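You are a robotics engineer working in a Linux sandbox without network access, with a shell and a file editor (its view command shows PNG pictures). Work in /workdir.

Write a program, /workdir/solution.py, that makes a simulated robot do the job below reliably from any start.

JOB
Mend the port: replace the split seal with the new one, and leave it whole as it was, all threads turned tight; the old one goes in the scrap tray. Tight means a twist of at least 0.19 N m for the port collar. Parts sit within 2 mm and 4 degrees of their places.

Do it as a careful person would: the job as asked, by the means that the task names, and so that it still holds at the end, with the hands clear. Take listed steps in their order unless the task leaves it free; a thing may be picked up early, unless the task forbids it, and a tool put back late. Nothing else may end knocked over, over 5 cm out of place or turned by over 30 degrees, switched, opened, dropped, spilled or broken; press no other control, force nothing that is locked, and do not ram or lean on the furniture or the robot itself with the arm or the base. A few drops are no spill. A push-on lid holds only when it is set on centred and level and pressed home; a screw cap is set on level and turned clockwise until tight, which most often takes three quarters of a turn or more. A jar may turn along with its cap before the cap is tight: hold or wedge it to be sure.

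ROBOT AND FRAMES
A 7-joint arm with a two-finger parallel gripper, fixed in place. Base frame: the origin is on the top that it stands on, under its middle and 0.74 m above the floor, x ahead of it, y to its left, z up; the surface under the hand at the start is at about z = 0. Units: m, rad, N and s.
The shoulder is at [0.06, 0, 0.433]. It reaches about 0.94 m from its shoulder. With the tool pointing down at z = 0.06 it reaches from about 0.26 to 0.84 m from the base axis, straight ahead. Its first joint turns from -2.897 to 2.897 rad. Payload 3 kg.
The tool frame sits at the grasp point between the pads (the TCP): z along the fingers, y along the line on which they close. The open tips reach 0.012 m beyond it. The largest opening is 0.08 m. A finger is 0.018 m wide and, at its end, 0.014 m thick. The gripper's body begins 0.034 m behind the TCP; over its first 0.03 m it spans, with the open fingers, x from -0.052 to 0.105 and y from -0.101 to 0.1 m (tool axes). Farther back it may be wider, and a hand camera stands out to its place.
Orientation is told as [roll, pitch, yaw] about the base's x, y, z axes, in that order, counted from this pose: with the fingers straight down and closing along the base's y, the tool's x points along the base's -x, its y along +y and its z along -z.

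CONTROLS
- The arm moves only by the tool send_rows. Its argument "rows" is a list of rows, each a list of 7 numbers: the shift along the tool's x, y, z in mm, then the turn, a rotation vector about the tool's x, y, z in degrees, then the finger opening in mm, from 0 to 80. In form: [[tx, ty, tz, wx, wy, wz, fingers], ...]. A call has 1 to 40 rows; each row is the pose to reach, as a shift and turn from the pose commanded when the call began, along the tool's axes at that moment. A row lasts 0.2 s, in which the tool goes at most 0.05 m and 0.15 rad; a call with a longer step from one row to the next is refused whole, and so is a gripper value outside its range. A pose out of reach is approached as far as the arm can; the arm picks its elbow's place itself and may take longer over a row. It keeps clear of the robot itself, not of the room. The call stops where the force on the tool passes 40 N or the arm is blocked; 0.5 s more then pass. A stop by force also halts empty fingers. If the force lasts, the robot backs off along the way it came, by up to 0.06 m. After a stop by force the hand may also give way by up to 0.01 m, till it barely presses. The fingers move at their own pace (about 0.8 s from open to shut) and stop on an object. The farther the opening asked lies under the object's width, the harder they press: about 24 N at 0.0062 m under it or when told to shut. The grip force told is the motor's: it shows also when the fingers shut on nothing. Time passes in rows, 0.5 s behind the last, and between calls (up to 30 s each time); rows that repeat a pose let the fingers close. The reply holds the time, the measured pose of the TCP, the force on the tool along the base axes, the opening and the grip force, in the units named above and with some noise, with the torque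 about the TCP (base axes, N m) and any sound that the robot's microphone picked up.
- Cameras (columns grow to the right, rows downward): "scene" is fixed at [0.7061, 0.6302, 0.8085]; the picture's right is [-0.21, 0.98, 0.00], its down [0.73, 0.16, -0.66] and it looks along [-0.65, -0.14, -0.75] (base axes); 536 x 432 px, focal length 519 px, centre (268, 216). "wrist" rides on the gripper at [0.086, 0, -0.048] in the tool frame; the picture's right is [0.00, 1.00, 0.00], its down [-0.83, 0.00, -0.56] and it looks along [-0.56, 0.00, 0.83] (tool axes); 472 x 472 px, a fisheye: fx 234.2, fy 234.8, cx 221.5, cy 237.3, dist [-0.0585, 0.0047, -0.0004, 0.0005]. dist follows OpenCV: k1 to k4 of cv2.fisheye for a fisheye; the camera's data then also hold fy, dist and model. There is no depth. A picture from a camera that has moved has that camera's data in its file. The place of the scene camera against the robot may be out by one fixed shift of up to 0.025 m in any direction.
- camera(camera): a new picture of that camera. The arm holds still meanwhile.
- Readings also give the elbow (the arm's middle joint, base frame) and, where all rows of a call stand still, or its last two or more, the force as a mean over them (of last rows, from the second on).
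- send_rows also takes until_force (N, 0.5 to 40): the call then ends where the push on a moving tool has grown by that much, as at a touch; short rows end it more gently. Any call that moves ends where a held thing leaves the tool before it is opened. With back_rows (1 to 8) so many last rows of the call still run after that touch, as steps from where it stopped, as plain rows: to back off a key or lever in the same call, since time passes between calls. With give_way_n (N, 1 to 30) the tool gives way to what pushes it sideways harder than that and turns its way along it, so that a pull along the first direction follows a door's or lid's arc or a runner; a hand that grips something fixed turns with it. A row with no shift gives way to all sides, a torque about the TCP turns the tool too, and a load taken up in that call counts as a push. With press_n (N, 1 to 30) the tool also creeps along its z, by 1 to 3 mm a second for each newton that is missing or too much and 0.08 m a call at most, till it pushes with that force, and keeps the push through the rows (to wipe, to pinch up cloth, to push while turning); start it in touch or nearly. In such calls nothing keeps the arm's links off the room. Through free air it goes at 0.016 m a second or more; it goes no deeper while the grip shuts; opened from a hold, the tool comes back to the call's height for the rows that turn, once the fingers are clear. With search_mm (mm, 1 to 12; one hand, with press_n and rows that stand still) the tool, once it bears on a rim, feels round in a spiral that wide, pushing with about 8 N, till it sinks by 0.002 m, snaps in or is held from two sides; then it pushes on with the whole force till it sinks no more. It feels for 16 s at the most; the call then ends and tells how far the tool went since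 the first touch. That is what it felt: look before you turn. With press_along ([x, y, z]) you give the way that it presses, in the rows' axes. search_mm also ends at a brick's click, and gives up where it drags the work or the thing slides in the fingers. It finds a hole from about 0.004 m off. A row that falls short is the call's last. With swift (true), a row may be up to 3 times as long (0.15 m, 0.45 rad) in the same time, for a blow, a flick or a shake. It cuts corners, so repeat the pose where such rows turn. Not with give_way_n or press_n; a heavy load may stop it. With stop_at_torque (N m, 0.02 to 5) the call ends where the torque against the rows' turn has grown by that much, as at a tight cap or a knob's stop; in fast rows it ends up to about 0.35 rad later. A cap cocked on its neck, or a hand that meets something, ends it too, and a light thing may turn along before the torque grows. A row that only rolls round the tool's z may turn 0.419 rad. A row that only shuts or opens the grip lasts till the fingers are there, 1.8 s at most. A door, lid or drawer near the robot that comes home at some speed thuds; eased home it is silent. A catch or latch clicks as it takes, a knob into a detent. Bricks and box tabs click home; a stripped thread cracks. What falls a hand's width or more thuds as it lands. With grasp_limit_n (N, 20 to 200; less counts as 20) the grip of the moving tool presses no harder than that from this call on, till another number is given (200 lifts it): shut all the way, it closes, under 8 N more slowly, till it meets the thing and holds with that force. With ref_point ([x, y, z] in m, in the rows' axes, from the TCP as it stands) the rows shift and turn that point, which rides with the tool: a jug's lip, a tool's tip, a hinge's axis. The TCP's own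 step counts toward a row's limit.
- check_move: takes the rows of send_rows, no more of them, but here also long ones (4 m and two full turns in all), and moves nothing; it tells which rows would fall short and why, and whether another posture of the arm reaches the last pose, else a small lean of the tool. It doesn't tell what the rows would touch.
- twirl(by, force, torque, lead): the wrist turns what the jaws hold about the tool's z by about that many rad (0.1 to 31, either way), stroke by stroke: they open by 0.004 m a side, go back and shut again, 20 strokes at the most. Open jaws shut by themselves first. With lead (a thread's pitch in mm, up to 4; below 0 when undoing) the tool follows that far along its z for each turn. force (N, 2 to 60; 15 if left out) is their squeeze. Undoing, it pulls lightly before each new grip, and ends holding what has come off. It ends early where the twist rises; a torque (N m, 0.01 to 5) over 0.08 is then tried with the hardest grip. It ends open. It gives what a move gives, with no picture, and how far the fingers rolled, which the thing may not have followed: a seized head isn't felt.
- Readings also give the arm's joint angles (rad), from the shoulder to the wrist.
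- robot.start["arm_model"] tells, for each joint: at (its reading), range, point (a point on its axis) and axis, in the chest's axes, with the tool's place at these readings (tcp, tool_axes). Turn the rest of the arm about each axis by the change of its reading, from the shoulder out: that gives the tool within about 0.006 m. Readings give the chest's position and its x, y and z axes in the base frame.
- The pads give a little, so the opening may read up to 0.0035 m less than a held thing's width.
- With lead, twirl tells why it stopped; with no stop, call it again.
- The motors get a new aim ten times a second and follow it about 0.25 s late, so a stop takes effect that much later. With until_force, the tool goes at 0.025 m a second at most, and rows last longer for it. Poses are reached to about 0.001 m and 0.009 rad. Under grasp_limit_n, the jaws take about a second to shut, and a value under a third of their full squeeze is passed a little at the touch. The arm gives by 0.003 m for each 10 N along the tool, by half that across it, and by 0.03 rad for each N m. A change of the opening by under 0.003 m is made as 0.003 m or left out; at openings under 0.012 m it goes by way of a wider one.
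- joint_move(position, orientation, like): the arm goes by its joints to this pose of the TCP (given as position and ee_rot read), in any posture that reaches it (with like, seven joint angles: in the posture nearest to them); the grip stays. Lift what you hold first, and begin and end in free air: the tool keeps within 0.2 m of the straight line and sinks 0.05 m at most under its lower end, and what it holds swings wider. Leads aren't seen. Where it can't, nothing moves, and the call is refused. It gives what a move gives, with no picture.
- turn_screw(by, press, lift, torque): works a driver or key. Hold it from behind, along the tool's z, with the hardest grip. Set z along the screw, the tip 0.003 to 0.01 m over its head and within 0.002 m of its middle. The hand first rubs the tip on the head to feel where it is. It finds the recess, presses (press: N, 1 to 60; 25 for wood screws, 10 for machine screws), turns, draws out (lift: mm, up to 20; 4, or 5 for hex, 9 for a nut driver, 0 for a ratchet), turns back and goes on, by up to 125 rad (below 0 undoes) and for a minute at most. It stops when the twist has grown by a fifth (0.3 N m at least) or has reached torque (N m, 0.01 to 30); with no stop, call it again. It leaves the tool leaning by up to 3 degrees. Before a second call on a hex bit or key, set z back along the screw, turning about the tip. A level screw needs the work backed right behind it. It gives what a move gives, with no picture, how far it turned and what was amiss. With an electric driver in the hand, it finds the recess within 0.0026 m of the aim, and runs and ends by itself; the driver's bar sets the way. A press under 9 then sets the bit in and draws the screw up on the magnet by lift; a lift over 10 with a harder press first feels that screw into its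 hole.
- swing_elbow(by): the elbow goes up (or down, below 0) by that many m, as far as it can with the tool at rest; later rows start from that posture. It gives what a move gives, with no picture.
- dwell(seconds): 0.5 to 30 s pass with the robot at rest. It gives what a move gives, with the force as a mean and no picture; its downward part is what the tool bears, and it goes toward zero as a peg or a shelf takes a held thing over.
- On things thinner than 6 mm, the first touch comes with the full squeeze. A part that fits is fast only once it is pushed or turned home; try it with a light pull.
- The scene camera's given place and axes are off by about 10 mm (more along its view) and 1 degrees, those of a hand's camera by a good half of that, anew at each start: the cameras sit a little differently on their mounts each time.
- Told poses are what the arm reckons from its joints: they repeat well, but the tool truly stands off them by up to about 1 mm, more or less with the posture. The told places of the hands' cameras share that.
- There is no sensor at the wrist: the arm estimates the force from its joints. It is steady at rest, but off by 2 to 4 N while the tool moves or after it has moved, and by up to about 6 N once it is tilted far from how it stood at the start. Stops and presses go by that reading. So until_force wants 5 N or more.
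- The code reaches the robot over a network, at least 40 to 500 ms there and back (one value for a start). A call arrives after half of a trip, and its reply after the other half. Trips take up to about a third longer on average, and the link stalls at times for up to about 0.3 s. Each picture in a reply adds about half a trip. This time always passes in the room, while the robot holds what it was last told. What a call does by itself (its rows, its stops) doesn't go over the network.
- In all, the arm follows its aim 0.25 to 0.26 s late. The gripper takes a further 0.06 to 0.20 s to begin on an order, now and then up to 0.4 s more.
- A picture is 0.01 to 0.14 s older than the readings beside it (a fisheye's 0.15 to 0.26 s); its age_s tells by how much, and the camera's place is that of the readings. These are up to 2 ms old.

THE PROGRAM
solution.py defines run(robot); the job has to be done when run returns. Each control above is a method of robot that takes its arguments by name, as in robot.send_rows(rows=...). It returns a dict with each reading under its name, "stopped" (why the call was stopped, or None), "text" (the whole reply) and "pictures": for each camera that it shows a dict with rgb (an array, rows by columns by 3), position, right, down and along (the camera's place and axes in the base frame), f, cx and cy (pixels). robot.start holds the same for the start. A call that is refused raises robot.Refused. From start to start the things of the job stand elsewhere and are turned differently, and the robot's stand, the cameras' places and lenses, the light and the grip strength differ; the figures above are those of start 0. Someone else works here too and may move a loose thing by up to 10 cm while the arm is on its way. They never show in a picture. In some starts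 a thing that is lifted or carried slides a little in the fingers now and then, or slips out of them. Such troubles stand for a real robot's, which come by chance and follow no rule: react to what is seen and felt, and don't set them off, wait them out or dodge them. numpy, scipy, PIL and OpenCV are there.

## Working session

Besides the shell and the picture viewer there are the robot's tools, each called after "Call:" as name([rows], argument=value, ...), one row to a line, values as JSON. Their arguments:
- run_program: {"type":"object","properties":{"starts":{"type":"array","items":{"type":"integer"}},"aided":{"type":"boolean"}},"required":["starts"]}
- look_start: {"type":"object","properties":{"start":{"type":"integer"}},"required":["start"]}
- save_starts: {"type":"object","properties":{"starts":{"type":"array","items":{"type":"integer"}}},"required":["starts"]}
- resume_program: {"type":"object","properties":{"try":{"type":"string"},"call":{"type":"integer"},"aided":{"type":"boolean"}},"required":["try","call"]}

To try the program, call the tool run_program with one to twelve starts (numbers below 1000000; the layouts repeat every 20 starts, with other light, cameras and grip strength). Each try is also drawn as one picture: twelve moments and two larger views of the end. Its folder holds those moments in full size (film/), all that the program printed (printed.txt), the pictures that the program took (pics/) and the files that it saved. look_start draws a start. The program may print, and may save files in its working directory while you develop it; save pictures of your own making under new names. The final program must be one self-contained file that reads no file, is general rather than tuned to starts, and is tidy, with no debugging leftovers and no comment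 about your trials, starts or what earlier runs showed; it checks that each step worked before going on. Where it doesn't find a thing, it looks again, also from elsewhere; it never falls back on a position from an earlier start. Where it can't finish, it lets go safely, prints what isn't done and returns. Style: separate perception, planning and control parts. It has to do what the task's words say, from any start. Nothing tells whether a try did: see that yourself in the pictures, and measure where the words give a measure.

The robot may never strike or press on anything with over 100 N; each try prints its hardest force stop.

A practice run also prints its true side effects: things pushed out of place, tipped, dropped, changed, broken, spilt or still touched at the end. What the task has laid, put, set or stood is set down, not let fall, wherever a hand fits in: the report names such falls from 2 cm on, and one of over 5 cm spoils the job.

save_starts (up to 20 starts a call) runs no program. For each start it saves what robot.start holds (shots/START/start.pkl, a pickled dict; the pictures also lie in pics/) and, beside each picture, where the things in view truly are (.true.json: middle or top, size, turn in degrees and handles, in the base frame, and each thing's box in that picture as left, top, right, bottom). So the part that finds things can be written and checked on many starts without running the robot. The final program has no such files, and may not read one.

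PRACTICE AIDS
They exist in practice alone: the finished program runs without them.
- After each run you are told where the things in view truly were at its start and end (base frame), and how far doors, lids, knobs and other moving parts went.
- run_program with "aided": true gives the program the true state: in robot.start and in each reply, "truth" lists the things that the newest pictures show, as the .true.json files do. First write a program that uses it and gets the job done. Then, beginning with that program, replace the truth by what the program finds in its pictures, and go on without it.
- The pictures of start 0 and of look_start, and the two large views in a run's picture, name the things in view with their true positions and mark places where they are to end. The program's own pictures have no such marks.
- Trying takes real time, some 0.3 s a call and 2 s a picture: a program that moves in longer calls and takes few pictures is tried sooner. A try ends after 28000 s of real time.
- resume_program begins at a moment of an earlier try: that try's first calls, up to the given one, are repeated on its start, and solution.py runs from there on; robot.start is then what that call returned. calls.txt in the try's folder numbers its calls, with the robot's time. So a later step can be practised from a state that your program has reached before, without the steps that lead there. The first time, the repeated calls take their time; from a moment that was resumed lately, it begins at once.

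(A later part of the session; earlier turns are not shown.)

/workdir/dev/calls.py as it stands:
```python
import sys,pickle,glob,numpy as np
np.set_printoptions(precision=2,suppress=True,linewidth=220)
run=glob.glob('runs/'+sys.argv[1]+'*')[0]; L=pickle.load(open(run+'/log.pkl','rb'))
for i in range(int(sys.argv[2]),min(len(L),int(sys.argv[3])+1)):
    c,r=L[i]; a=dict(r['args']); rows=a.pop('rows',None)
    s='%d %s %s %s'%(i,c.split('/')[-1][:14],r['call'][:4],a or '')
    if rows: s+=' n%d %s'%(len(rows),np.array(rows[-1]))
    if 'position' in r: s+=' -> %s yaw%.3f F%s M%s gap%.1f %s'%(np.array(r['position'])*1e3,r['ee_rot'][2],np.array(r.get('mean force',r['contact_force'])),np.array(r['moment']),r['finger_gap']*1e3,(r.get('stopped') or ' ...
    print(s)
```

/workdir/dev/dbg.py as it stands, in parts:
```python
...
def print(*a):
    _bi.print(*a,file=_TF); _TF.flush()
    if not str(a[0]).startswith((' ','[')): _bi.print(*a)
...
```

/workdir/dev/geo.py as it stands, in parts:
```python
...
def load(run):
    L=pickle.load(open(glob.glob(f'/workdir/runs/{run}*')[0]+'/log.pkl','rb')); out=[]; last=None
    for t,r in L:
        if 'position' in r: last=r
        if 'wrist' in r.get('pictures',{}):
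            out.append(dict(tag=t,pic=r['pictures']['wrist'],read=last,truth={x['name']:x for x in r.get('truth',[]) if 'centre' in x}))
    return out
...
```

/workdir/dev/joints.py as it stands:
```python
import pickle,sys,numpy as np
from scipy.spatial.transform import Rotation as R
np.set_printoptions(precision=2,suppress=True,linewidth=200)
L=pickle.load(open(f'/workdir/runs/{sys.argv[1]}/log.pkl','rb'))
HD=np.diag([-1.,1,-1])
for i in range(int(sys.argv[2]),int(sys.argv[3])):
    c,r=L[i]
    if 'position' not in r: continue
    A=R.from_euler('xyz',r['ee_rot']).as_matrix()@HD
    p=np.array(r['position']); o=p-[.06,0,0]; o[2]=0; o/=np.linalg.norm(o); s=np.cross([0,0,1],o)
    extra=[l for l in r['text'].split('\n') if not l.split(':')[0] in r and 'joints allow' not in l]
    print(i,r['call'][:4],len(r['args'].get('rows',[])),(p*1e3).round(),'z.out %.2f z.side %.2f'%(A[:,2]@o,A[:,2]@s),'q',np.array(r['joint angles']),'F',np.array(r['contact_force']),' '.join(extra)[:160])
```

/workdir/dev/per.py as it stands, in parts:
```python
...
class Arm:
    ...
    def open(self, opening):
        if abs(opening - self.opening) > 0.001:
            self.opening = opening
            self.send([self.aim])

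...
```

```bash
cd /workdir; head -12 runs/046_start70/trace.txt | cut -c1-200; python3 dev/calls.py 046_start70 0 30 | cut -c1-220; echo; grep -n -vE "fit_loose|inspect" runs/046_start75/trace.txt | cut -c1-200 | sed -n '38,100p'
```

```text
[c11 p2] get_bearings  -> EXC Snagged('a pose was out of reach') 
Trying again: a pose was out of reach.
[c12 p2] get_free  -> True 
[c23 p4] get_bearings  -> EXC Snagged('a pose was out of reach') 
Trying again: a pose was out of reach.
[c24 p4] get_free  -> True 
[c35 p6] get_bearings  -> EXC Snagged('a pose was out of reach') 
Trying again: a pose was out of reach.
[c36 p6] get_free  -> True 
[c47 p8] get_bearings  -> EXC Snagged('a pose was out of reach') 
Trying again: a pose was out of reach.
[c48 p8] get_free  -> True 
0  star  -> [-180.9  432.8  263.9] yaw0.000 F[ 0.1 -0.1 -0.2] M[0.01 0.01 0.01] gap80.1 
1 get_bearings send  n2 [ -0.04  -0.14 -36.1   -0.     0.    -0.    80.  ] -> [-180.5  432.9  300. ] yaw0.000 F[ 0.3  0.9 -0.6] M[-0.14 -0.02  0.15] gap80.1 
2 get_bearings dwel {'seconds': 0.5} -> [-180.8  432.8  299.8] yaw0.000 F[ 0.59  1.01 -0.57] M[-0.16 -0.02  0.14] gap80.1 
3 get_bearings came {'camera': 'wrist'}
4 get_bearings dwel {'seconds': 0.5} -> [-180.8  432.8  299.8] yaw0.000 F[ 0.57  1.01 -0.59] M[-0.17 -0.01  0.14] gap80.1 
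5 get_bearings came {'camera': 'scene'}
6 get_bearings swin {'by': 0.3} -> [-180.9  432.5  300. ] yaw0.000 F[-1.8  0.1  0.9] M[-0.03 -0.25  0.15] gap80.1 
7 get_bearings swin {'by': 0.3} -> [-180.7  432.5  300. ] yaw0.000 F[-1.7  0.2  0.9] M[-0.05 -0.26  0.16] gap80.1 
8 get_bearings swin {'by': 0.3} -> [-180.7  432.5  300. ] yaw0.000 F[-1.7  0.2  0.8] M[-0.04 -0.25  0.16] gap80.1 
9 get_bearings swin {'by': 0.3} -> [-180.7  432.5  300. ] yaw0.000 F[-1.8  0.1  0.8] M[-0.03 -0.26  0.15] gap80.1 
10 get_bearings send  n20 [-245.02   45.7     0.1    -0.14   -0.22 -150.     80.  ] -> [-158.9  442.7  300. ] yaw0.237 F[0.1 0.5 1.1] M[-0.06  0.05  0.18] gap80.1 
11 get_bearings send  n3 [23.54 -4.46  0.06 -0.05 -0.12 13.58 80.  ] -> [-181.2  432.3  299.6] yaw0.000 F[1.8 1.  1.7] M[-0.2   0.08  0.07] gap80.1 
12 get_free send  n3 [ -0.02  -0.06 -20.    -0.     0.    -0.    80.  ] -> [-180.8  432.2  319.7] yaw0.002 F[0.2 1.4 0. ] M[-0.21  0.12  0.09] gap80.1 
13 get_bearings dwel {'seconds': 0.5} -> [-180.9  432.2  319.5] yaw0.002 F[0.07 1.42 0.01] M[-0.21  0.1   0.09] gap80.1 
14 get_bearings came {'camera': 'wrist'}
15 get_bearings dwel {'seconds': 0.5} -> [-180.9  432.2  319.5] yaw0.002 F[0.05 1.39 0.01] M[-0.22  0.12  0.08] gap80.1 
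16 get_bearings came {'camera': 'scene'}
17 get_bearings swin {'by': 0.3} -> [-181.4  432.9  319.8] yaw0.000 F[-0.3 -0.6  1.6] M[-0.06  0.01  0.06] gap80.1 
18 get_bearings swin {'by': 0.3} -> [-181.4  432.9  319.8] yaw0.002 F[-0.1 -0.5  1.4] M[-0.07  0.04  0.06] gap80.1 
19 get_bearings send  n1 [ 0.02  0.06 20.   -0.    0.   -0.   80.  ] -> [-181.2  432.9  299.5] yaw0.002 F[-0.4 -0.9  1.2] M[-0.05 -0.11  0.12] gap80.1 
20 get_bearings swin {'by': 0.3} -> [-181.   432.9  299.7] yaw0.000 F[0.1 0.2 2.6] M[-0.07 -0.05  0.01] gap80.1 
21 get_bearings swin {'by': 0.3} -> [-180.9  432.9  299.8] yaw0.000 F[-0.1  0.4  2.6] M[-0.08 -0.07  0.02] gap80.1 
22 get_bearings send  n22 [-238.35   26.35    0.04   -0.15   -0.28 -164.95   80.  ] -> [-159.7  439.5  300.1] yaw0.269 F[0.6 0.3 1.7] M[-0.01  0.13  0.02] gap80.1 
23 get_bearings send  n3 [22.23 -0.76  0.23  0.46  0.09 15.37 80.  ] -> [-180.9  432.5  299.8] yaw0.002 F[ 0.7 -0.3  2.1] M[ 0.01  0.01 -0.01] gap80.1 
24 get_free send  n3 [ -0.03  -0.07 -20.    -0.     0.    -0.    80.  ] -> [-180.8  432.3  320. ] yaw0.004 F[ 2.3 -0.1  0.6] M[0.   0.25 0.11] gap80.1 
25 get_bearings dwel {'seconds': 0.5} -> [-180.8  432.3  319.8] yaw0.004 F[ 2.28 -0.14  0.59] M[0.01 0.25 0.12] gap80.1 
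26 get_bearings came {'camera': 'wrist'}
27 get_bearings dwel {'seconds': 0.5} -> [-180.8  432.3  319.8] yaw0.004 F[ 2.27 -0.13  0.61] M[0.02 0.23 0.11] gap80.1 
28 get_bearings came {'camera': 'scene'}
29 get_bearings swin {'by': 0.3} -> [-180.8  432.4  320. ] yaw0.002 F[ 1.   0.4 -0.7] M[-0.13  0.06  0.02] gap80.1 
30 get_bearings swin {'by': 0.3} -> [-180.9  432.2  320. ] yaw0.004 F[ 0.9  0.3 -0.7] M[-0.11  0.06  0.03] gap80.1 

58:  [c178 p25] lay  -> None 
59:[c178 p25] lay_aside port collar -> False 
63:  [c186 p27] find port collar -> [394.8 192.3  25.5] t0.0 
64:[c186 p27] lay_aside port collar -> True 
80:    [c225 p34] search pressure ring -> [555.7 186.3  92.2] t1.9 
81:  [c225 p34] find pressure ring -> [555.7 186.3  92.2] t1.9 
82:    [c225 p34] plan_grasp pressure ring -> [555.3 186.3 101.8] y0.05 l2 o55 
83:    [c230 p34] feel  -> 0.0000 
84:  [c232 p34] take pressure ring -> None 
85:  [c232 p34] plan_set_aside  -> [619.4 116.7  21.5] y0.00 l0 
86:      ! 234 stopped in row 6: the force on the tool passed its limit at 50 N (the readings are from after the stop); the commanded pose is now the measured one [] [597.4 156.5 103. ]
87:  [c235 p34] lay  -> EXC Snagged('the arm was stopped on its way') 
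88:[c235 p34] lay_aside pressure ring -> EXC Snagged('the arm was stopped on its way') 
89:Trying again: the arm was stopped on its way.
90:  [c235 p34] plan_set_aside  -> [419.5 116.4  21.5] y1.31 l0 
91:      ! 236 stopped in row 9: the held thing left the tool; the commanded pose is now the measured one [] [466.1 141.   83.1]
92:  [c237 p34] lay  -> EXC Slipped('the part slipped out of the fingers') 
93:Trying again: the part slipped out of the fingers.
94:[c238 p34] get_free  -> True 
104:    [c249 p37] search pressure ring -> [482.  105.6  12. ] t0.0 
105:  [c249 p37] find pressure ring -> [482.  105.6  12. ] t0.0 
106:[c249 p37] lay_aside pressure ring -> True 
116:    [c272 p40] search port window -> [559.1 182.   84.1] t0.9 
117:  [c272 p40] find port window -> [559.1 182.   84.1] t0.9 
118:    [c272 p40] plan_grasp port window -> [559.1 182.1  93.4] y-1.17 l1 o55 
119:    [c276 p40] feel  -> 0.0000 
120:  [c278 p40] take port window -> None 
121:  [c278 p40] plan_set_aside  -> [607.1 116.5  24.4] y-1.31 l0 
122:      ! 279 stopped in row 7: the force on the tool passed its limit at 61 N (the readings are from after the stop); the commanded pose is now the measured one [] [596.5 141.7  90.8]
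123:  [c280 p40] lay  -> EXC Snagged('the arm was stopped on its way') 
124:[c280 p40] lay_aside port window -> EXC Snagged('the arm was stopped on its way') 
125:Trying again: the arm was stopped on its way.
126:  [c280 p40] plan_set_aside  -> [619.7 141.5  24.4] y-1.05 l0 
127:      ! 281 stopped in row 6: the force on the tool passed its limit at 123 N (the readings are from after the stop); the commanded pose is now the measured one [] [613.7 154.2  83.5]
128:  [c282 p40] lay  -> EXC Snagged('the arm was stopped on its way') 
129:Trying again: the arm was stopped on its way.
130:  [c282 p40] plan_set_aside  -> [619.5 116.8  24.4] y2.36 l0 
131:      ! 283 stopped in row 22: the force on the tool passed its limit at 47 N (the readings are from after the stop); the commanded pose is now the measured one [] [603.5 135.9  75.2]
132:  [c284 p40] lay  -> EXC Snagged('the arm was stopped on its way') 
133:Trying again: the arm was stopped on its way.
134:  [c284 p40] plan_set_aside  -> [619.7 166.6  24.4] y-0.79 l0 
135:  [c286 p40] lay  -> EXC Snagged('the arm was stopped on its way') 
136:Trying again: the arm was stopped on its way.
137:  [c286 p40] plan_set_aside  -> [619.5 116.7  24.4] y3.14 l0 
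138:      ! 288 stopped in row 8: the force on the tool passed its limit at 46 N (the readings are from after the stop); the commanded pose is now the measured one [] [619.1 126.8  63.3]
139:  [c290 p40] lay  -> EXC Snagged('the arm was stopped on its way') 
140:Trying again: the arm was stopped on its way.
141:  [c290 p40] plan_set_aside  -> [607.1 116.8  24.4] y1.57 l0 
142:      ! 291 stopped in row 21: the force on the tool passed its limit at 40 N (the readings are from after the stop); the commanded pose is now the measured one [] [603.1 124.4  64.1]
143:  [c292 p40] lay  -> EXC Snagged('the arm was stopped on its way') 
144:Trying again: the arm was stopped on its way.
145:  [c292 p40] plan_set_aside  -> [619.7 154.2  24.4] y0.26 l0 
146:  [c294 p40] lay  -> EXC Snagged('the arm was stopped on its way') 
147:Trying again: the arm was stopped on its way.
148:  [c294 p40] plan_set_aside  -> [619.5 191.7  24.4] y2.88 l0 
149:      ! 299 stopped in row 2: the force on the tool passed its limit at 63 N (the readings are from after the stop); the commanded pose is now the measured one [] [621.7 191.6  63.1]
150:  [c300 p40] lay  -> EXC Snagged('the arm was stopped on its way') 
151:Trying again: the arm was stopped on its way.
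152:  [c300 p40] plan_set_aside  -> [619.5 166.7  24.4] y2.88 l0 
153:    [c305 p40] feel  -> 0.0263 
154:  [c308 p40] lay  -> None 
155:[c309 p40] get_free  -> True 
172:    [c344 p48] search port window -> None 
```

View /workdir/runs/046_start75/film.png

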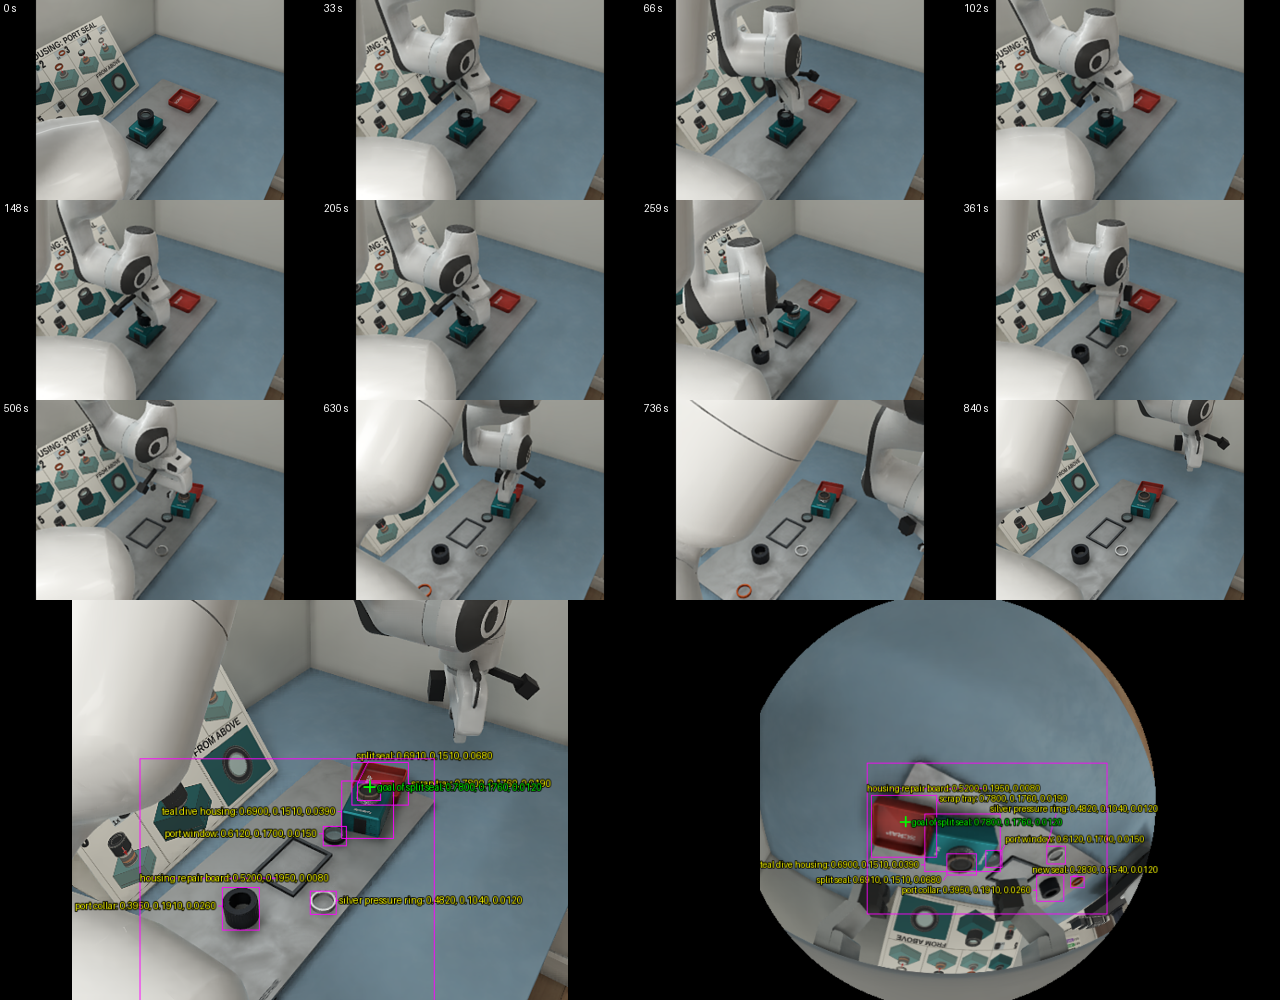

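```bash
cd /workdir && grep -n -vE "fit_loose|inspect" runs/046_start75/trace.txt | cut -c1-200 | sed -n '10,38p'; python3 dev/calls.py 046_start75 118 180 | cut -c1-200
```

```text
10:  [c57 p12] feel_top port collar -> -0.0002 
11:  [c61 p13] find_tray  -> None 
16:    [c69 p15] search new seal -> [282.8 154.9  12. ] t0.0 
17:  [c69 p15] find new seal -> [282.8 154.9  12. ] t0.0 
18:[c69 p15] get_bearings  -> True 
22:  [c77 p17] find port collar -> [519.8 191.1  75.5] t0.0 
23:    [c83 p17] feel  -> 0.0000 
24:      [c114 p19] came_along  -> False 
25:    [c114 p19] lifts_off  -> True 
26:      ! 115 stopped in row 6: the held thing left the tool; the commanded pose is now the measured one [] [519.1 190.7 122.6]
27:  [c116 p19] take port collar -> EXC Slipped('the part slipped out of the fingers') 
28:[c116 p19] lay_aside port collar -> EXC Slipped('the part slipped out of the fingers') 
29:Trying again: the part slipped out of the fingers.
30:[c117 p19] get_free  -> True 
34:  [c127 p21] find port collar -> [519.6 191.7  80.1] t0.3 
35:    [c132 p21] feel  -> 0.0000 
36:      ! 142 stopped in row 11: the held thing left the tool; the commanded pose is now the measured one [] [519.1 192.7  92.9]
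37:  [c142 p21] take port collar -> EXC Slipped('the part slipped out of the fingers') 
38:[c142 p21] lay_aside port collar -> EXC Slipped('the part slipped out of the fingers') 
39:Trying again: the part slipped out of the fingers.
40:[c144 p21] get_free  -> True 
51:    [c163 p25] search port collar -> [555.5 185.9  86.9] t0.4 
52:  [c163 p25] find port collar -> [555.5 185.9  86.9] t0.4 
53:    [c163 p25] plan_grasp port collar -> [555.5 186.   96.7] y3.02 l0 o66 
54:    [c169 p25] feel  -> 0.0000 
55:  [c171 p25] take port collar -> None 
56:  [c171 p25] plan_set_aside  -> [394.4 191.8  35. ] y2.62 l0 
57:    [c175 p25] feel  -> 0.0102 
58:  [c178 p25] lay  -> None 
118 find:port coll swin {'by': 0.3} -> [518.8 190.8 142. ] yaw2.682 F[-0.7  0.  -2. ] M[-0.03  0.01 -0.08] gap65.3 
119 find:port coll send  n1 [-0.02 -0.01  2.6   0.   -0.    0.   65.6 ] -> [519.1 190.7 140.2] yaw2.682 F[-1.7 -0.4 -3.3] M[-0.02 -0.17  0.11] gap65.3 
120 find:port coll send  n4 [-85.8   -5.48  -0.7    0.1   -0.52   3.67  65.6 ] -> [444.4 233.6 139.6] yaw2.622 F[-0.6  0.  -4.3] M[ 0.04  0.   -0.01] gap65.3 
121 find:port coll send  n1 [ 0.06 -0.06  4.34 -0.09 -0.09  0.09 65.6 ] -> [444.5 233.9 135.8] yaw2.616 F[-1.   0.6 -2.6] M[-0.15 -0.06  0.04] gap65.3 
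122 find:port coll dwel {'seconds': 0.5} -> [444.7 233.7 135.3] yaw2.616 F[-1.07  1.34 -2.61] M[-0.16 -0.05  0.06] gap65.3 
123 find:port coll came {'camera': 'wrist'}
124 inspect:port c send  n1 [-0.    0.   -3.62  0.    0.    0.   65.6 ] -> [444.9 233.7 138.9] yaw2.616 F[-0.4 -0.6 -2.9] M[-0.04  0.03 -0.18] gap65.3 
125 inspect:port c send  n4 [85.62 -1.79 -0.25  0.09  0.07 -0.07 65.6 ] -> [520.3 192.3 138.8] yaw2.618 F[-0.7  0.  -2.8] M[-0.25  0.02 -0.16] gap65.3 
126 inspect:port c dwel {'seconds': 0.5} -> [519.9 192.8 139. ] yaw2.616 F[-0.53  0.06 -2.28] M[-0.11  0.04 -0.1 ] gap65.3 
127 inspect:port c came {'camera': 'wrist'}
128 take:port coll send  n22 [  0.05   0.76   0.     0.11  -0.09 168.33  65.6 ] -> [519.9 191.7 139.7] yaw-0.319 F[ 0.2 -0.6 -2.9] M[-0.11  0.05 -0.01] gap65.3 
129 take:port coll send  n1 [ 0.11 -0.06 17.41  0.05 -0.    0.02 65.6 ] -> [519.9 191.9 121.6] yaw-0.321 F[ 0.1 -0.6 -2. ] M[ 0.   -0.01 -0.04] gap65.3 
130 take:port coll swin {'by': 0.3} -> [519.8 191.9 121.8] yaw-0.319 F[ 0.1 -0.5 -2. ] M[-0.02 -0.01 -0.04] gap65.3 
131 take:port coll swin {'by': 0.3} -> [519.8 191.9 121.7] yaw-0.319 F[ 0.1 -0.6 -2. ] M[ 0.   -0.01 -0.05] gap65.3 
132 feel send {'until_force': 5} n16 [ 0.08 -0.15 31.88  0.    0.   -0.   65.6 ] -> [519.3 192.   90.1] yaw-0.319 F[-0.1 -1.1 -2.7] M[-0.05 -0.04  0.01] gap65.3 
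133 take:port coll send {'grasp_limit_n': 30} n2 [0. 0. 0. 0. 0. 0. 0.] -> [519.1 191.3  90.2] yaw-0.321 F[ 0.25 -1.09 -2.48] M[-0.06  0.04  0.01] gap50.5 
134 take:port coll send  n11 [  -0.      0.     -0.72   -0.      0.14 -171.89    0.  ] -> [519.9 191.4  91.3] yaw2.675 F[ 1.5 -3.9  0.4] M[-0.24  0.19 -0.45] gap50.8 
135 take:port coll send  n1 [ 0.   0.   0.   0.   0.   0.  65.6] -> [520.  191.4  91.1] yaw2.674 F[ 0.17 -0.71 -1.94] M[-0.04  0.04  0.01] gap65.6 
136 take:port coll send  n8 [  0.     0.     0.     0.    -0.14 171.89  65.6 ] -> [518.7 192.   90.8] yaw-0.330 F[-2.2 -1.5 -1.1] M[ 0.03 -0.24 -0.09] gap65.6 
137 take:port coll send {'grasp_limit_n': 30} n2 [0. 0. 0. 0. 0. 0. 0.] -> [518.9 191.3  90.6] yaw-0.321 F[-0.18 -0.8  -1.85] M[-0.07  0.13 -0.12] gap50.2 
138 take:port coll send  n11 [  -0.      0.     -0.72   -0.      0.14 -171.89    0.  ] -> [522.8 193.   95.4] yaw2.678 F[ 5.8 -1.6  6.5] M[ 0.02 -0.16 -0.31] gap49.1 
139 take:port coll send  n1 [ 0.   0.   0.   0.   0.   0.  65.6] -> [522.8 193.2  95.5] yaw2.679 F[ 1.08 -1.12 -1.71] M[-0.06  0.13 -0.06] gap65.9 
140 take:port coll send  n8 [  0.     0.     0.     0.    -0.14 171.89  65.6 ] -> [518.9 191.2  91.1] yaw-0.325 F[ 0.  -1.  -1.1] M[ 0.04  0.07 -0.12] gap65.9 
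141 take:port coll send {'grasp_limit_n': 30} n2 [0. 0. 0. 0. 0. 0. 0.] -> [519.1 191.1  91.3] yaw-0.323 F[-2.12 -2.31 -1.34] M[ 0.09 -0.14 -0.14] gap50.2 
142 take:port coll send  n11 [  -0.      0.     -0.72   -0.      0.14 -171.89    0.  ] -> [519.1 192.7  92.9] yaw2.669 F[-1.  -0.7 -1. ] M[-0.02  0.09 -0.03] gap0.0 stopped in row 11: the
143 get_free send  n1 [ 0.  0.  0.  0.  0.  0. 12.] -> [519.2 193.2  92.6] yaw2.669 F[-0.86 -0.54 -2.44] M[-0.08 -0.19  0.03] gap11.9 
144 get_free send  n3 [  0.06   0.   -20.    -0.    -0.    -0.    12.  ] -> [519.1 193.  113.1] yaw2.669 F[-0.2  0.9 -3.2] M[-0.16 -0.07 -0.21] gap11.9 
145 find:port coll swin {'by': 0.3} -> [519.1 192.9 112.7] yaw2.669 F[-0.1 -0.5 -2.5] M[-0.14  0.08 -0.07] gap11.9 
146 find:port coll send  n1 [  0.08   0.   -27.1    0.    -0.    -0.    12.  ] -> [518.5 192.6 139.8] yaw2.670 F[-1.4  0.1 -2.5] M[-0.04 -0.09 -0.14] gap11.9 
147 find:port coll send  n4 [-84.77  -3.87  -0.33  -0.    -0.17   2.95  12.  ] -> [445.1 235.1 140.3] yaw2.618 F[ 0.1 -0.3 -1.8] M[ 0.02 -0.08 -0.16] gap11.9 
148 find:port coll dwel {'seconds': 0.5} -> [445.5 234.9 140.1] yaw2.620 F[ 0.01 -0.29 -2.34] M[ 0.   -0.1  -0.16] gap11.9 
149 find:port coll came {'camera': 'wrist'}
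150 inspect:port c send  n5 [ 72.24   9.83   0.13  -0.06  -0.14 -30.    12.  ] -> [503.  189.9 139.4] yaw-3.140 F[-1.7 -0.2 -2.9] M[-0.13 -0.1  -0.08] gap11.9 
151 inspect:port c send  n1 [-0.09 -0.12 -2.45  0.05 -0.05  0.04 12.  ] -> [503.  190.4 142.1] yaw3.140 F[-1.3  0.2 -2.9] M[-0.02 -0.09 -0.23] gap11.9 
152 inspect:port c dwel {'seconds': 0.5} -> [502.9 190.4 142. ] yaw3.140 F[-1.22  0.16 -2.9 ] M[-0.03 -0.08 -0.23] gap11.9 
153 inspect:port c came {'camera': 'wrist'}
154 search:port co send  n1 [-0.   -0.    2.21  0.   -0.    0.   12.  ] -> [502.8 190.1 139.6] yaw3.140 F[ 0.  -1.2 -2.6] M[ 0.12 -0.07 -0.1 ] gap11.9 
155 search:port co send  n3 [-31.31   4.01  -0.19   0.07  -0.06  -0.06  12.  ] -> [471.  186.4 140.5] yaw3.140 F[-0.8 -0.6 -2.2] M[ 0.09 -0.03 -0.25] gap11.9 
156 search:port co send  n1 [ 0.21  0.08  5.28 -0.16 -0.   -0.04 12.  ] -> [471.4 186.  135.2] yaw3.140 F[-0.4  1.3 -0.5] M[-0.27  0.03  0.03] gap11.9 
157 search:port co dwel {'seconds': 0.5} -> [471.4 186.2 135.5] yaw3.140 F[-0.36  1.35 -0.43] M[-0.27  0.04  0.03] gap11.9 
158 search:port co came {'camera': 'wrist'}
159 inspect:port c send  n1 [-0.01 -0.01 -4.97 -0.    0.   -0.   12.  ] -> [471.9 186.1 140.1] yaw3.140 F[-2.5 -0.9 -3. ] M[ 0.07 -0.26 -0.18] gap11.9 
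160 inspect:port c send  n4 [83.77 -0.08 -0.09 -0.02  0.09 -0.06 12.  ] -> [556.1 186.  139.6] yaw3.140 F[ 0.2 -1.7 -1.2] M[-0.04  0.02 -0.06] gap11.9 
161 inspect:port c send  n1 [-0.28 -0.04 -4.9   0.05  0.11 -0.04 12.  ] -> [555.7 186.1 144.9] yaw3.140 F[ 1.  -0.3 -1.4] M[-0.1   0.19 -0.27] gap11.9 
162 inspect:port c dwel {'seconds': 0.5} -> [555.7 186.  144.9] yaw3.140 F[ 0.97 -0.2  -1.37] M[-0.1   0.19 -0.28] gap11.9 
163 inspect:port c came {'camera': 'wrist'}
164 take:port coll send  n1 [ 0.   0.   0.   0.   0.   0.  65.6] -> [555.7 186.1 144.9] yaw3.140 F[-0.71 -0.07 -2.04] M[-0.08 -0.08 -0.23] gap65.6 
165 take:port coll send  n1 [ 0.01 -0.    4.81  0.    0.   -0.   65.6 ] -> [555.8 186.1 140.2] yaw3.140 F[-1.3 -1.  -2.4] M[-0.14 -0.07 -0.02] gap65.6 
166 take:port coll send  n2 [-0.25 -0.09  0.08 -0.27  0.25  7.07 65.6 ] -> [555.4 186.6 140.2] yaw3.023 F[-0.9 -0.8 -2.8] M[-0.05 -0.15 -0.08] gap65.6 
167 take:port coll send  n1 [-0.    0.12  5.39  0.07  0.01  0.13 65.6 ] -> [555.8 186.3 134.4] yaw3.016 F[ 0.2 -0.6 -2.6] M[ 0.06 -0.04  0.1 ] gap65.6 
168 take:port coll send  n2 [-0.18  0.07  9.88 -0.07 -0.11 -0.03 65.6 ] -> [554.9 186.6 125. ] yaw3.018 F[-0.3  0.  -3. ] M[-0.16 -0.05  0.01] gap65.6 
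169 feel send {'until_force': 5} n15 [ 0.19  0.17 28.12 -0.02 -0.08  0.02 65.6 ] -> [555.1 186.   96.3] yaw3.018 F[ 0.7  0.2 -2. ] M[-0.16  0.17 -0.01] gap65.6 
170 take:port coll send {'grasp_limit_n': 30} n2 [0. 0. 0. 0. 0. 0. 0.] -> [555.2 185.9  96.4] yaw3.018 F[ 0.72  0.19 -1.92] M[-0.15  0.19  0.01] gap51.0 
171 take:port coll send  n3 [ -0.   0. -15.   0.  -0.  -0.   0.] -> [555.4 185.6 111.6] yaw3.017 F[ 0.4 -0.3 -3.1] M[-0.05  0.11 -0.13] gap51.0 
172 lay send  n3 [  0.18   0.21 -37.48   0.    -0.    -0.     0.  ] -> [555.6 185.9 149.1] yaw3.017 F[ 0.7 -1.4 -4.1] M[ 0.08  0.13 -0.26] gap51.0 
173 lay send  n12 [-161.06   13.74   75.34    0.22   -0.29   22.86    0.  ] -> [393.6 191.2  73.4] yaw2.622 F[-0.3 -1.1 -3.5] M[ 0.11  0.09 -0.03] gap51.0 
174 lay send  n1 [ 0.14 -0.36  6.12  0.    0.11  0.09  0.  ] -> [394.3 191.9  67.5] yaw2.622 F[-2.  -0.1 -1.4] M[-0.1  -0.21 -0.08] gap51.0 
175 feel send {'until_force': 5} n22 [ 0.05  0.02 42.2   0.    0.11  0.09  0.  ] -> [394.2 192.1  35.2] yaw2.616 F[-0.1  0.8 -0.7] M[-0.19  0.02 -0.02] gap51.0 stopped in row 19: the
176 lay send  n1 [ 0.   0.   0.   0.   0.   0.  65.6] -> [394.2 192.1  35.1] yaw2.616 F[-0.24  0.49 -0.51] M[-0.16  0.01 -0.02] gap65.9 
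177 lay send  n7 [  0.   -0.  -28.    0.   -0.   -0.   65.6] -> [394.  191.8  62.7] yaw2.616 F[-0.8 -0.4 -2.9] M[-0.03 -0.1  -0.3 ] gap65.9 
178 lay send  n1 [  0.    0.  -10.    0.   -0.    0.   65.6] -> [394.1 191.6  73.2] yaw2.616 F[-0.7 -0.1 -1.3] M[-0.09 -0.09 -0.32] gap65.9 
179 find:port coll send  n2 [  0.07   0.07 -36.8    0.    -0.     0.    65.6 ] -> [393.9 191.7 109.9] yaw2.616 F[-0.3 -0.6 -2. ] M[ 0.03 -0.05 -0.31] gap65.9 
180 find:port coll send  n4 [-85.7   -0.1   -0.21   0.11  -0.11  -0.11  65.6 ] -> [320.2 235.1 110.3] yaw2.614 F[ 0.   0.  -2.4] M[ 0.   -0.04 -0.04] gap65.9 
```

```bash
cd /workdir && python3 dev/joints.py 046_start70 0 12 | cut -c1-200; python3 - <<'E'
import pickle,numpy as np,glob
np.set_printoptions(precision=2,suppress=True,linewidth=200)
for i in range(20):
    s=pickle.load(open(f'shots/{i}/start.pkl','rb')) if glob.glob(f'shots/{i}/start.pkl') else pickle.load(open(f'dev/shots/{i}/start.pkl','rb'))
    p=np.array(s['position']); b=np.arctan2(p[1],p[0]-.06)
    print(i,p,'yaw',s['ee_rot'],'bearing %.2f'%b,np.array(s['joint angles']))
L=pickle.load(open('runs/046_start70/log.pkl','rb'))
print(L[10][1]['text'])
print(L[0][1]['arm_model'])
E
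```

```text
0 star 0 [-181.  433.  264.] z.out -0.00 z.side 0.00 q [ 0.64  0.92  1.48  2.32 -1.11  1.09 -3.47] F [ 0.1 -0.1 -0.2] 
1 send 2 [-180.  433.  300.] z.out -0.00 z.side 0.00 q [ 0.59  0.9   1.57  2.31 -1.04  1.14 -3.5 ] F [ 0.3  0.9 -0.6] 
2 dwel 0 [-181.  433.  300.] z.out -0.00 z.side 0.00 q [ 0.59  0.9   1.57  2.31 -1.04  1.14 -3.5 ] F [ 0.5  0.9 -0.6] 
4 dwel 0 [-181.  433.  300.] z.out -0.00 z.side 0.00 q [ 0.59  0.9   1.57  2.31 -1.04  1.14 -3.5 ] F [ 0.5  1.  -0.7] 
6 swin 0 [-181.  432.  300.] z.out -0.00 z.side 0.00 q [ 0.59  0.62  1.51  2.34 -0.8   0.94 -3.64] F [-1.8  0.1  0.9] 
7 swin 0 [-181.  432.  300.] z.out -0.00 z.side 0.00 q [ 0.59  0.62  1.51  2.34 -0.8   0.94 -3.64] F [-1.7  0.2  0.9] 
8 swin 0 [-181.  432.  300.] z.out -0.00 z.side 0.00 q [ 0.59  0.62  1.51  2.34 -0.8   0.94 -3.64] F [-1.7  0.2  0.8] 
9 swin 0 [-181.  432.  300.] z.out -0.00 z.side 0.00 q [ 0.59  0.62  1.51  2.34 -0.8   0.94 -3.64] F [-1.8  0.1  0.8] 
10 send 20 [-159.  443.  300.] z.out -0.00 z.side 0.00 q [ 0.59  1.47  1.72  2.28 -1.4   1.62 -3.64] F [0.1 0.5 1.1] 
11 send 3 [-181.  432.  300.] z.out -0.00 z.side 0.00 q [ 0.64  1.45  1.71  2.27 -1.39  1.6  -3.36] F [1.8 1.  1.7] 
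0 [0.26 0.41 0.35] yaw [0.0, 0.0, 0.002] bearing 1.12 [ 1.1  -0.16  0.02  2.48  0.01  0.83  1.12]
1 [0.48 0.04 0.37] yaw [0.0, 0.0, 0.0] bearing 0.09 [ 0.07 -0.28  0.02  2.56  0.01  0.87  0.08]
2 [0.31 0.31 0.27] yaw [-0.002, 0.002, 0.0] bearing 0.89 [ 0.86 -0.14  0.03  2.71  0.01  0.57  0.89]
3 [0.46 0.12 0.36] yaw [0.0, 0.0, 0.0] bearing 0.28 [ 0.26 -0.3   0.03  2.6   0.01  0.84  0.28]
4 [0.52 0.22 0.35] yaw [0.0, 0.0, 0.0] bearing 0.44 [ 0.42 -0.03  0.03  2.32  0.    0.85  0.44]
5 [0.52 0.11 0.32] yaw [0.0, 0.0, 0.0] bearing 0.24 [ 0.2  -0.07  0.04  2.47  0.    0.74  0.24]
6 [0.52 0.04 0.28] yaw [0.0, 0.0, 0.0] bearing 0.08 [ 0.07 -0.02  0.01  2.52  0.    0.64  0.08]
7 [0.23 0.43 0.31] yaw [-0.002, 0.0, 0.002] bearing 1.19 [ 1.14 -0.07  0.05  2.51  0.    0.71  1.18]
8 [0.48 0.29 0.3 ] yaw [0.0, 0.0, 0.0] bearing 0.61 [ 0.61  0.07 -0.    2.34  0.    0.73  0.61]
9 [ 0.23 -0.42  0.29] yaw [-0.002, 0.0, 0.0] bearing -1.20 [-1.19 -0.04 -0.01  2.53 -0.    0.65 -1.2 ]
10 [0.29 0.29 0.36] yaw [0.002, 0.0, 0.0] bearing 0.89 [ 0.86 -0.46  0.03  2.72  0.02  0.87  0.88]
11 [0.2  0.44 0.3 ] yaw [0.001, 0.0, -0.002] bearing 1.26 [ 1.22 -0.05  0.04  2.5   0.    0.69  1.26]
12 [0.33 0.34 0.36] yaw [0.0, 0.0, -0.002] bearing 0.91 [ 0.88 -0.25  0.03  2.54  0.01  0.85  0.9 ]
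13 [0.4  0.27 0.28] yaw [0.0, 0.0, 0.0] bearing 0.67 [ 0.62 -0.06  0.06  2.6   0.01  0.6   0.67]
14 [0.29 0.33 0.37] yaw [0.0, 0.0, -0.002] bearing 0.97 [ 0.93 -0.36  0.04  2.63  0.02  0.87  0.95]
15 [ 0.46 -0.14  0.33] yaw [0.0, -0.002, 0.0] bearing -0.34 [ 0.25 -0.24 -0.61  2.59 -0.2   0.76 -0.2 ]
16 [ 0.1  -0.49  0.29] yaw [0.0, 0.0, 0.0] bearing -1.48 [-1.48  0.04 -0.01  2.41  0.    0.69 -1.49]
17 [0.46 0.31 0.31] yaw [0.0, 0.0, 0.0] bearing 0.67 [0.67 0.05 0.   2.34 0.   0.75 0.67]
18 [-0.16  0.46  0.29] yaw [0.002, 0.0, 0.0] bearing 2.02 [ 2.23  0.1  -0.21  2.36  0.03  0.68  1.99]
19 [ 0.43 -0.01  0.36] yaw [0.002, -0.003, -0.005] bearing -0.02 [-0.02 -0.47  0.    2.74  0.    0.86 -0.01]
time_s: 10.2
position: [-0.1589, 0.4427, 0.3]
ee_rot: [-0.004, 0.002, 0.237]
contact_force: [0.1, 0.5, 1.1]
moment: [-0.06, 0.05, 0.18]
finger_gap: 0.0801
grip_force: 0.0
joint angles: [0.592, 1.473, 1.716, 2.276, -1.398, 1.618, -3.643]
elbow: [0.275, 0.2428, 0.476]
out of reach, approached as far as the arm can: row 3 (row 3: joint 7 at its end (1 is at the shoulder); short by 0.003 m and 0.035 rad)
joints allow a turn about the tool's z of: [6.283, 0.0]
chest position: [0.0001, 0.0001, 0.433]
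chest axes: [[1.0, -0.0001, 0.0], [0.0001, 1.0, 0.0], [0.0, 0.0, 1.0]]
{'at': [0.6442, 0.91926, 1.47445, 2.31658, -1.10671, 1.08629, -3.47233], 'range': [[-2.86234, 2.86234], [-1.72788, 1.72788], [-2.86234, 2.86234], [0.10472, 3.03687], [-2.86234, 2.86234], [-0.57596, 3.12414], [-3.64774, 2.07694]], 'point': [[0.06, 0.0, 0.0], [0.06, 0.0, 0.0], [0.2609, 0.1509, 0.1917], [0.2154, 0.2194, 0.1854], [-0.098, 0.4049, 0.0382], [-0.098, 0.4049, 0.0382], [-0.1811, 0.4332, -0.069]], 'axis': [[0.0, 0.0, 1.0], [-0.6006, 0.7996, 0.0], [0.6357, 0.4775, 0.6065], [-0.5405, -0.2856, 0.7914], [-0.8362, 0.2863, -0.4677], [-0.3251, -0.9457, 0.0023], [0.0013, -0.0029, -1.0]], 'slides': [False, False, False, False, False, False, False], 'tcp': [-0.1809, 0.4329, -0.169], 'tool_axes': [[-1.0, 0.0005, -0.0013], [0.0005, 1.0, -0.0029], [0.0013, -0.0029, -1.0]]}
```

```bash
cd /workdir && grep -n -vE "fit_loose|inspect" runs/046_start80/trace.txt | cut -c1-170 | sed -n '62,140p'
```

```text
94:  [c267 p42] find new seal -> [ 68.6 367.9  12. ] t0.0 
95:    [c267 p42] plan_grasp new seal -> [ 52.5 372.2  23.3] y1.31 l0 o16 
96:    [c271 p42] feel  -> 0.0000 
97:  [c273 p42] take new seal -> None 
98:    [c278 p43] fit_level bare neck -> [162.3 574.2  57.1] t0.0 e0.66 c0.75 
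99:  [c278 p43] tops_the_port bare neck -> True 
100:    [c283 p44] feel  -> 0.0061 
101:    [c289 p46] came_along  -> False 
102:  [c290 p46] put_on_port bare neck -> None 
103:[c290 p46] fit new seal -> 0 
107:  [c298 p48] find new seal -> [161.7 574.9  68. ] t0.0 
108:      [c302 p48] feel  -> 0.0087 
109:    [c304 p48] feel_top new seal -> -0.0000 
110:  [c304 p48] make_fast new seal -> True 
111:[c304 p48] fit new seal -> 1 
115:  [c312 p50] find port window -> [287.  587.5  15.5] t0.0 
116:    [c312 p50] plan_grasp port window -> [287.  587.5  24.8] y2.62 l0 o55 
117:    [c317 p50] feel  -> 0.0000 
118:  [c319 p50] take port window -> None 
119:    [c325 p51] fit_level new seal -> [162.1 574.7  68.7] t0.0 e0.82 c1.00 
120:  [c325 p51] tops_the_port new seal -> True 
121:    [c330 p52] feel  -> 0.0044 
122:  [c333 p52] put_on_port new seal -> None 
123:[c333 p52] fit port window -> 0 
127:  [c341 p54] find port window -> [161.6 575.3  76.5] t0.0 
128:      [c344 p54] feel  -> 0.0055 
129:    [c346 p54] feel_top port window -> -0.0005 
130:  [c346 p54] make_fast port window -> True 
131:[c346 p54] fit port window -> 1 
135:  [c354 p56] find pressure ring -> [ 86.5 486.4  12. ] t0.0 
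136:    [c354 p56] plan_grasp pressure ring -> [ 86.5 486.4  21.6] y0.79 l0 o55 
137:    [c358 p56] feel  -> 0.0000 
138:  [c360 p56] take pressure ring -> None 
139:    [c368 p57] fit_level port window -> [161.6 575.2  77.2] t0.0 e0.76 c1.00 
140:  [c368 p57] tops_the_port port window -> True 
141:    [c376 p58] feel  -> 0.0045 
142:  [c379 p58] put_on_port port window -> None 
143:[c379 p58] fit pressure ring -> 0 
147:  [c405 p60] find pressure ring -> [162.  575.3  85. ] t0.0 
148:    [c413 p60] feel  -> 0.0000 
149:      [c424 p60] feel  -> 0.0062 
150:    [c426 p60] feel_top pressure ring -> 0.0001 
151:  [c426 p60] make_fast pressure ring -> True 
152:[c426 p60] fit pressure ring -> 1 
156:  [c435 p62] find port collar -> [249.8 662.7  25.5] t0.0 
157:    [c435 p62] plan_grasp port collar -> [249.8 662.7  35.3] y-2.62 l0 o66 
158:    [c439 p62] feel  -> 0.0000 
159:  [c441 p62] take port collar -> None 
160:    [c447 p63] fit_level pressure ring -> [162.8 575.9  84. ] t0.0 e0.87 c1.00 
161:  [c447 p63] tops_the_port pressure ring -> True 
162:    [c452 p64] feel  -> 0.0141 
163:  [c453 p64] put_on_port pressure ring -> EXC Setback('the port collar met something on its way down') 
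164:[c453 p64] fit port collar -> EXC Setback('the port collar met something on its way down') 
165:Trying again: the port collar met something on its way down.
166:  [c453 p64] plan_set_aside  -> [ 75.3 488.4  34.9] y1.05 l0 
167:    [c456 p64] feel  -> 0.0103 
168:  [c459 p64] lay  -> None 
169:[c460 p64] get_free  -> True 
173:  [c470 p66] find port collar -> [ 74.8 489.9  25.5] t0.0 
174:    [c470 p66] plan_grasp port collar -> [ 74.8 489.9  35.3] y1.05 l0 o66 
175:    [c474 p66] feel  -> 0.0000 
176:  [c476 p66] take port collar -> None 
177:    [c482 p67] fit_level pressure ring -> [162.4 576.   84. ] t0.0 e0.85 c1.00 
178:  [c482 p67] tops_the_port pressure ring -> True 
179:    [c488 p68] feel  -> 0.0148 
180:  [c489 p68] put_on_port pressure ring -> EXC Setback('the port collar met something on its way down') 
181:[c489 p68] fit port collar -> EXC Setback('the port collar met something on its way down') 
182:Trying again: the port collar met something on its way down.
183:  [c489 p68] plan_set_aside  -> [250.  663.6  35.2] y-2.62 l0 
184:    [c492 p68] feel  -> 0.0104 
185:  [c495 p68] lay  -> None 
186:[c496 p68] get_free  -> True 
190:  [c505 p70] find port collar -> [250.6 664.3  25.5] t0.0 
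191:    [c505 p70] plan_grasp port collar -> [250.6 664.3  35.3] y-2.62 l0 o66 
192:    [c508 p70] feel  -> 0.0000 
193:  [c510 p70] take port collar -> None 
194:    [c517 p71] fit_level pressure ring -> [162.7 576.4  84.2] t0.0 e0.88 c1.00 
195:  [c517 p71] tops_the_port pressure ring -> True 
196:    [c523 p72] feel  -> 0.0155 
```

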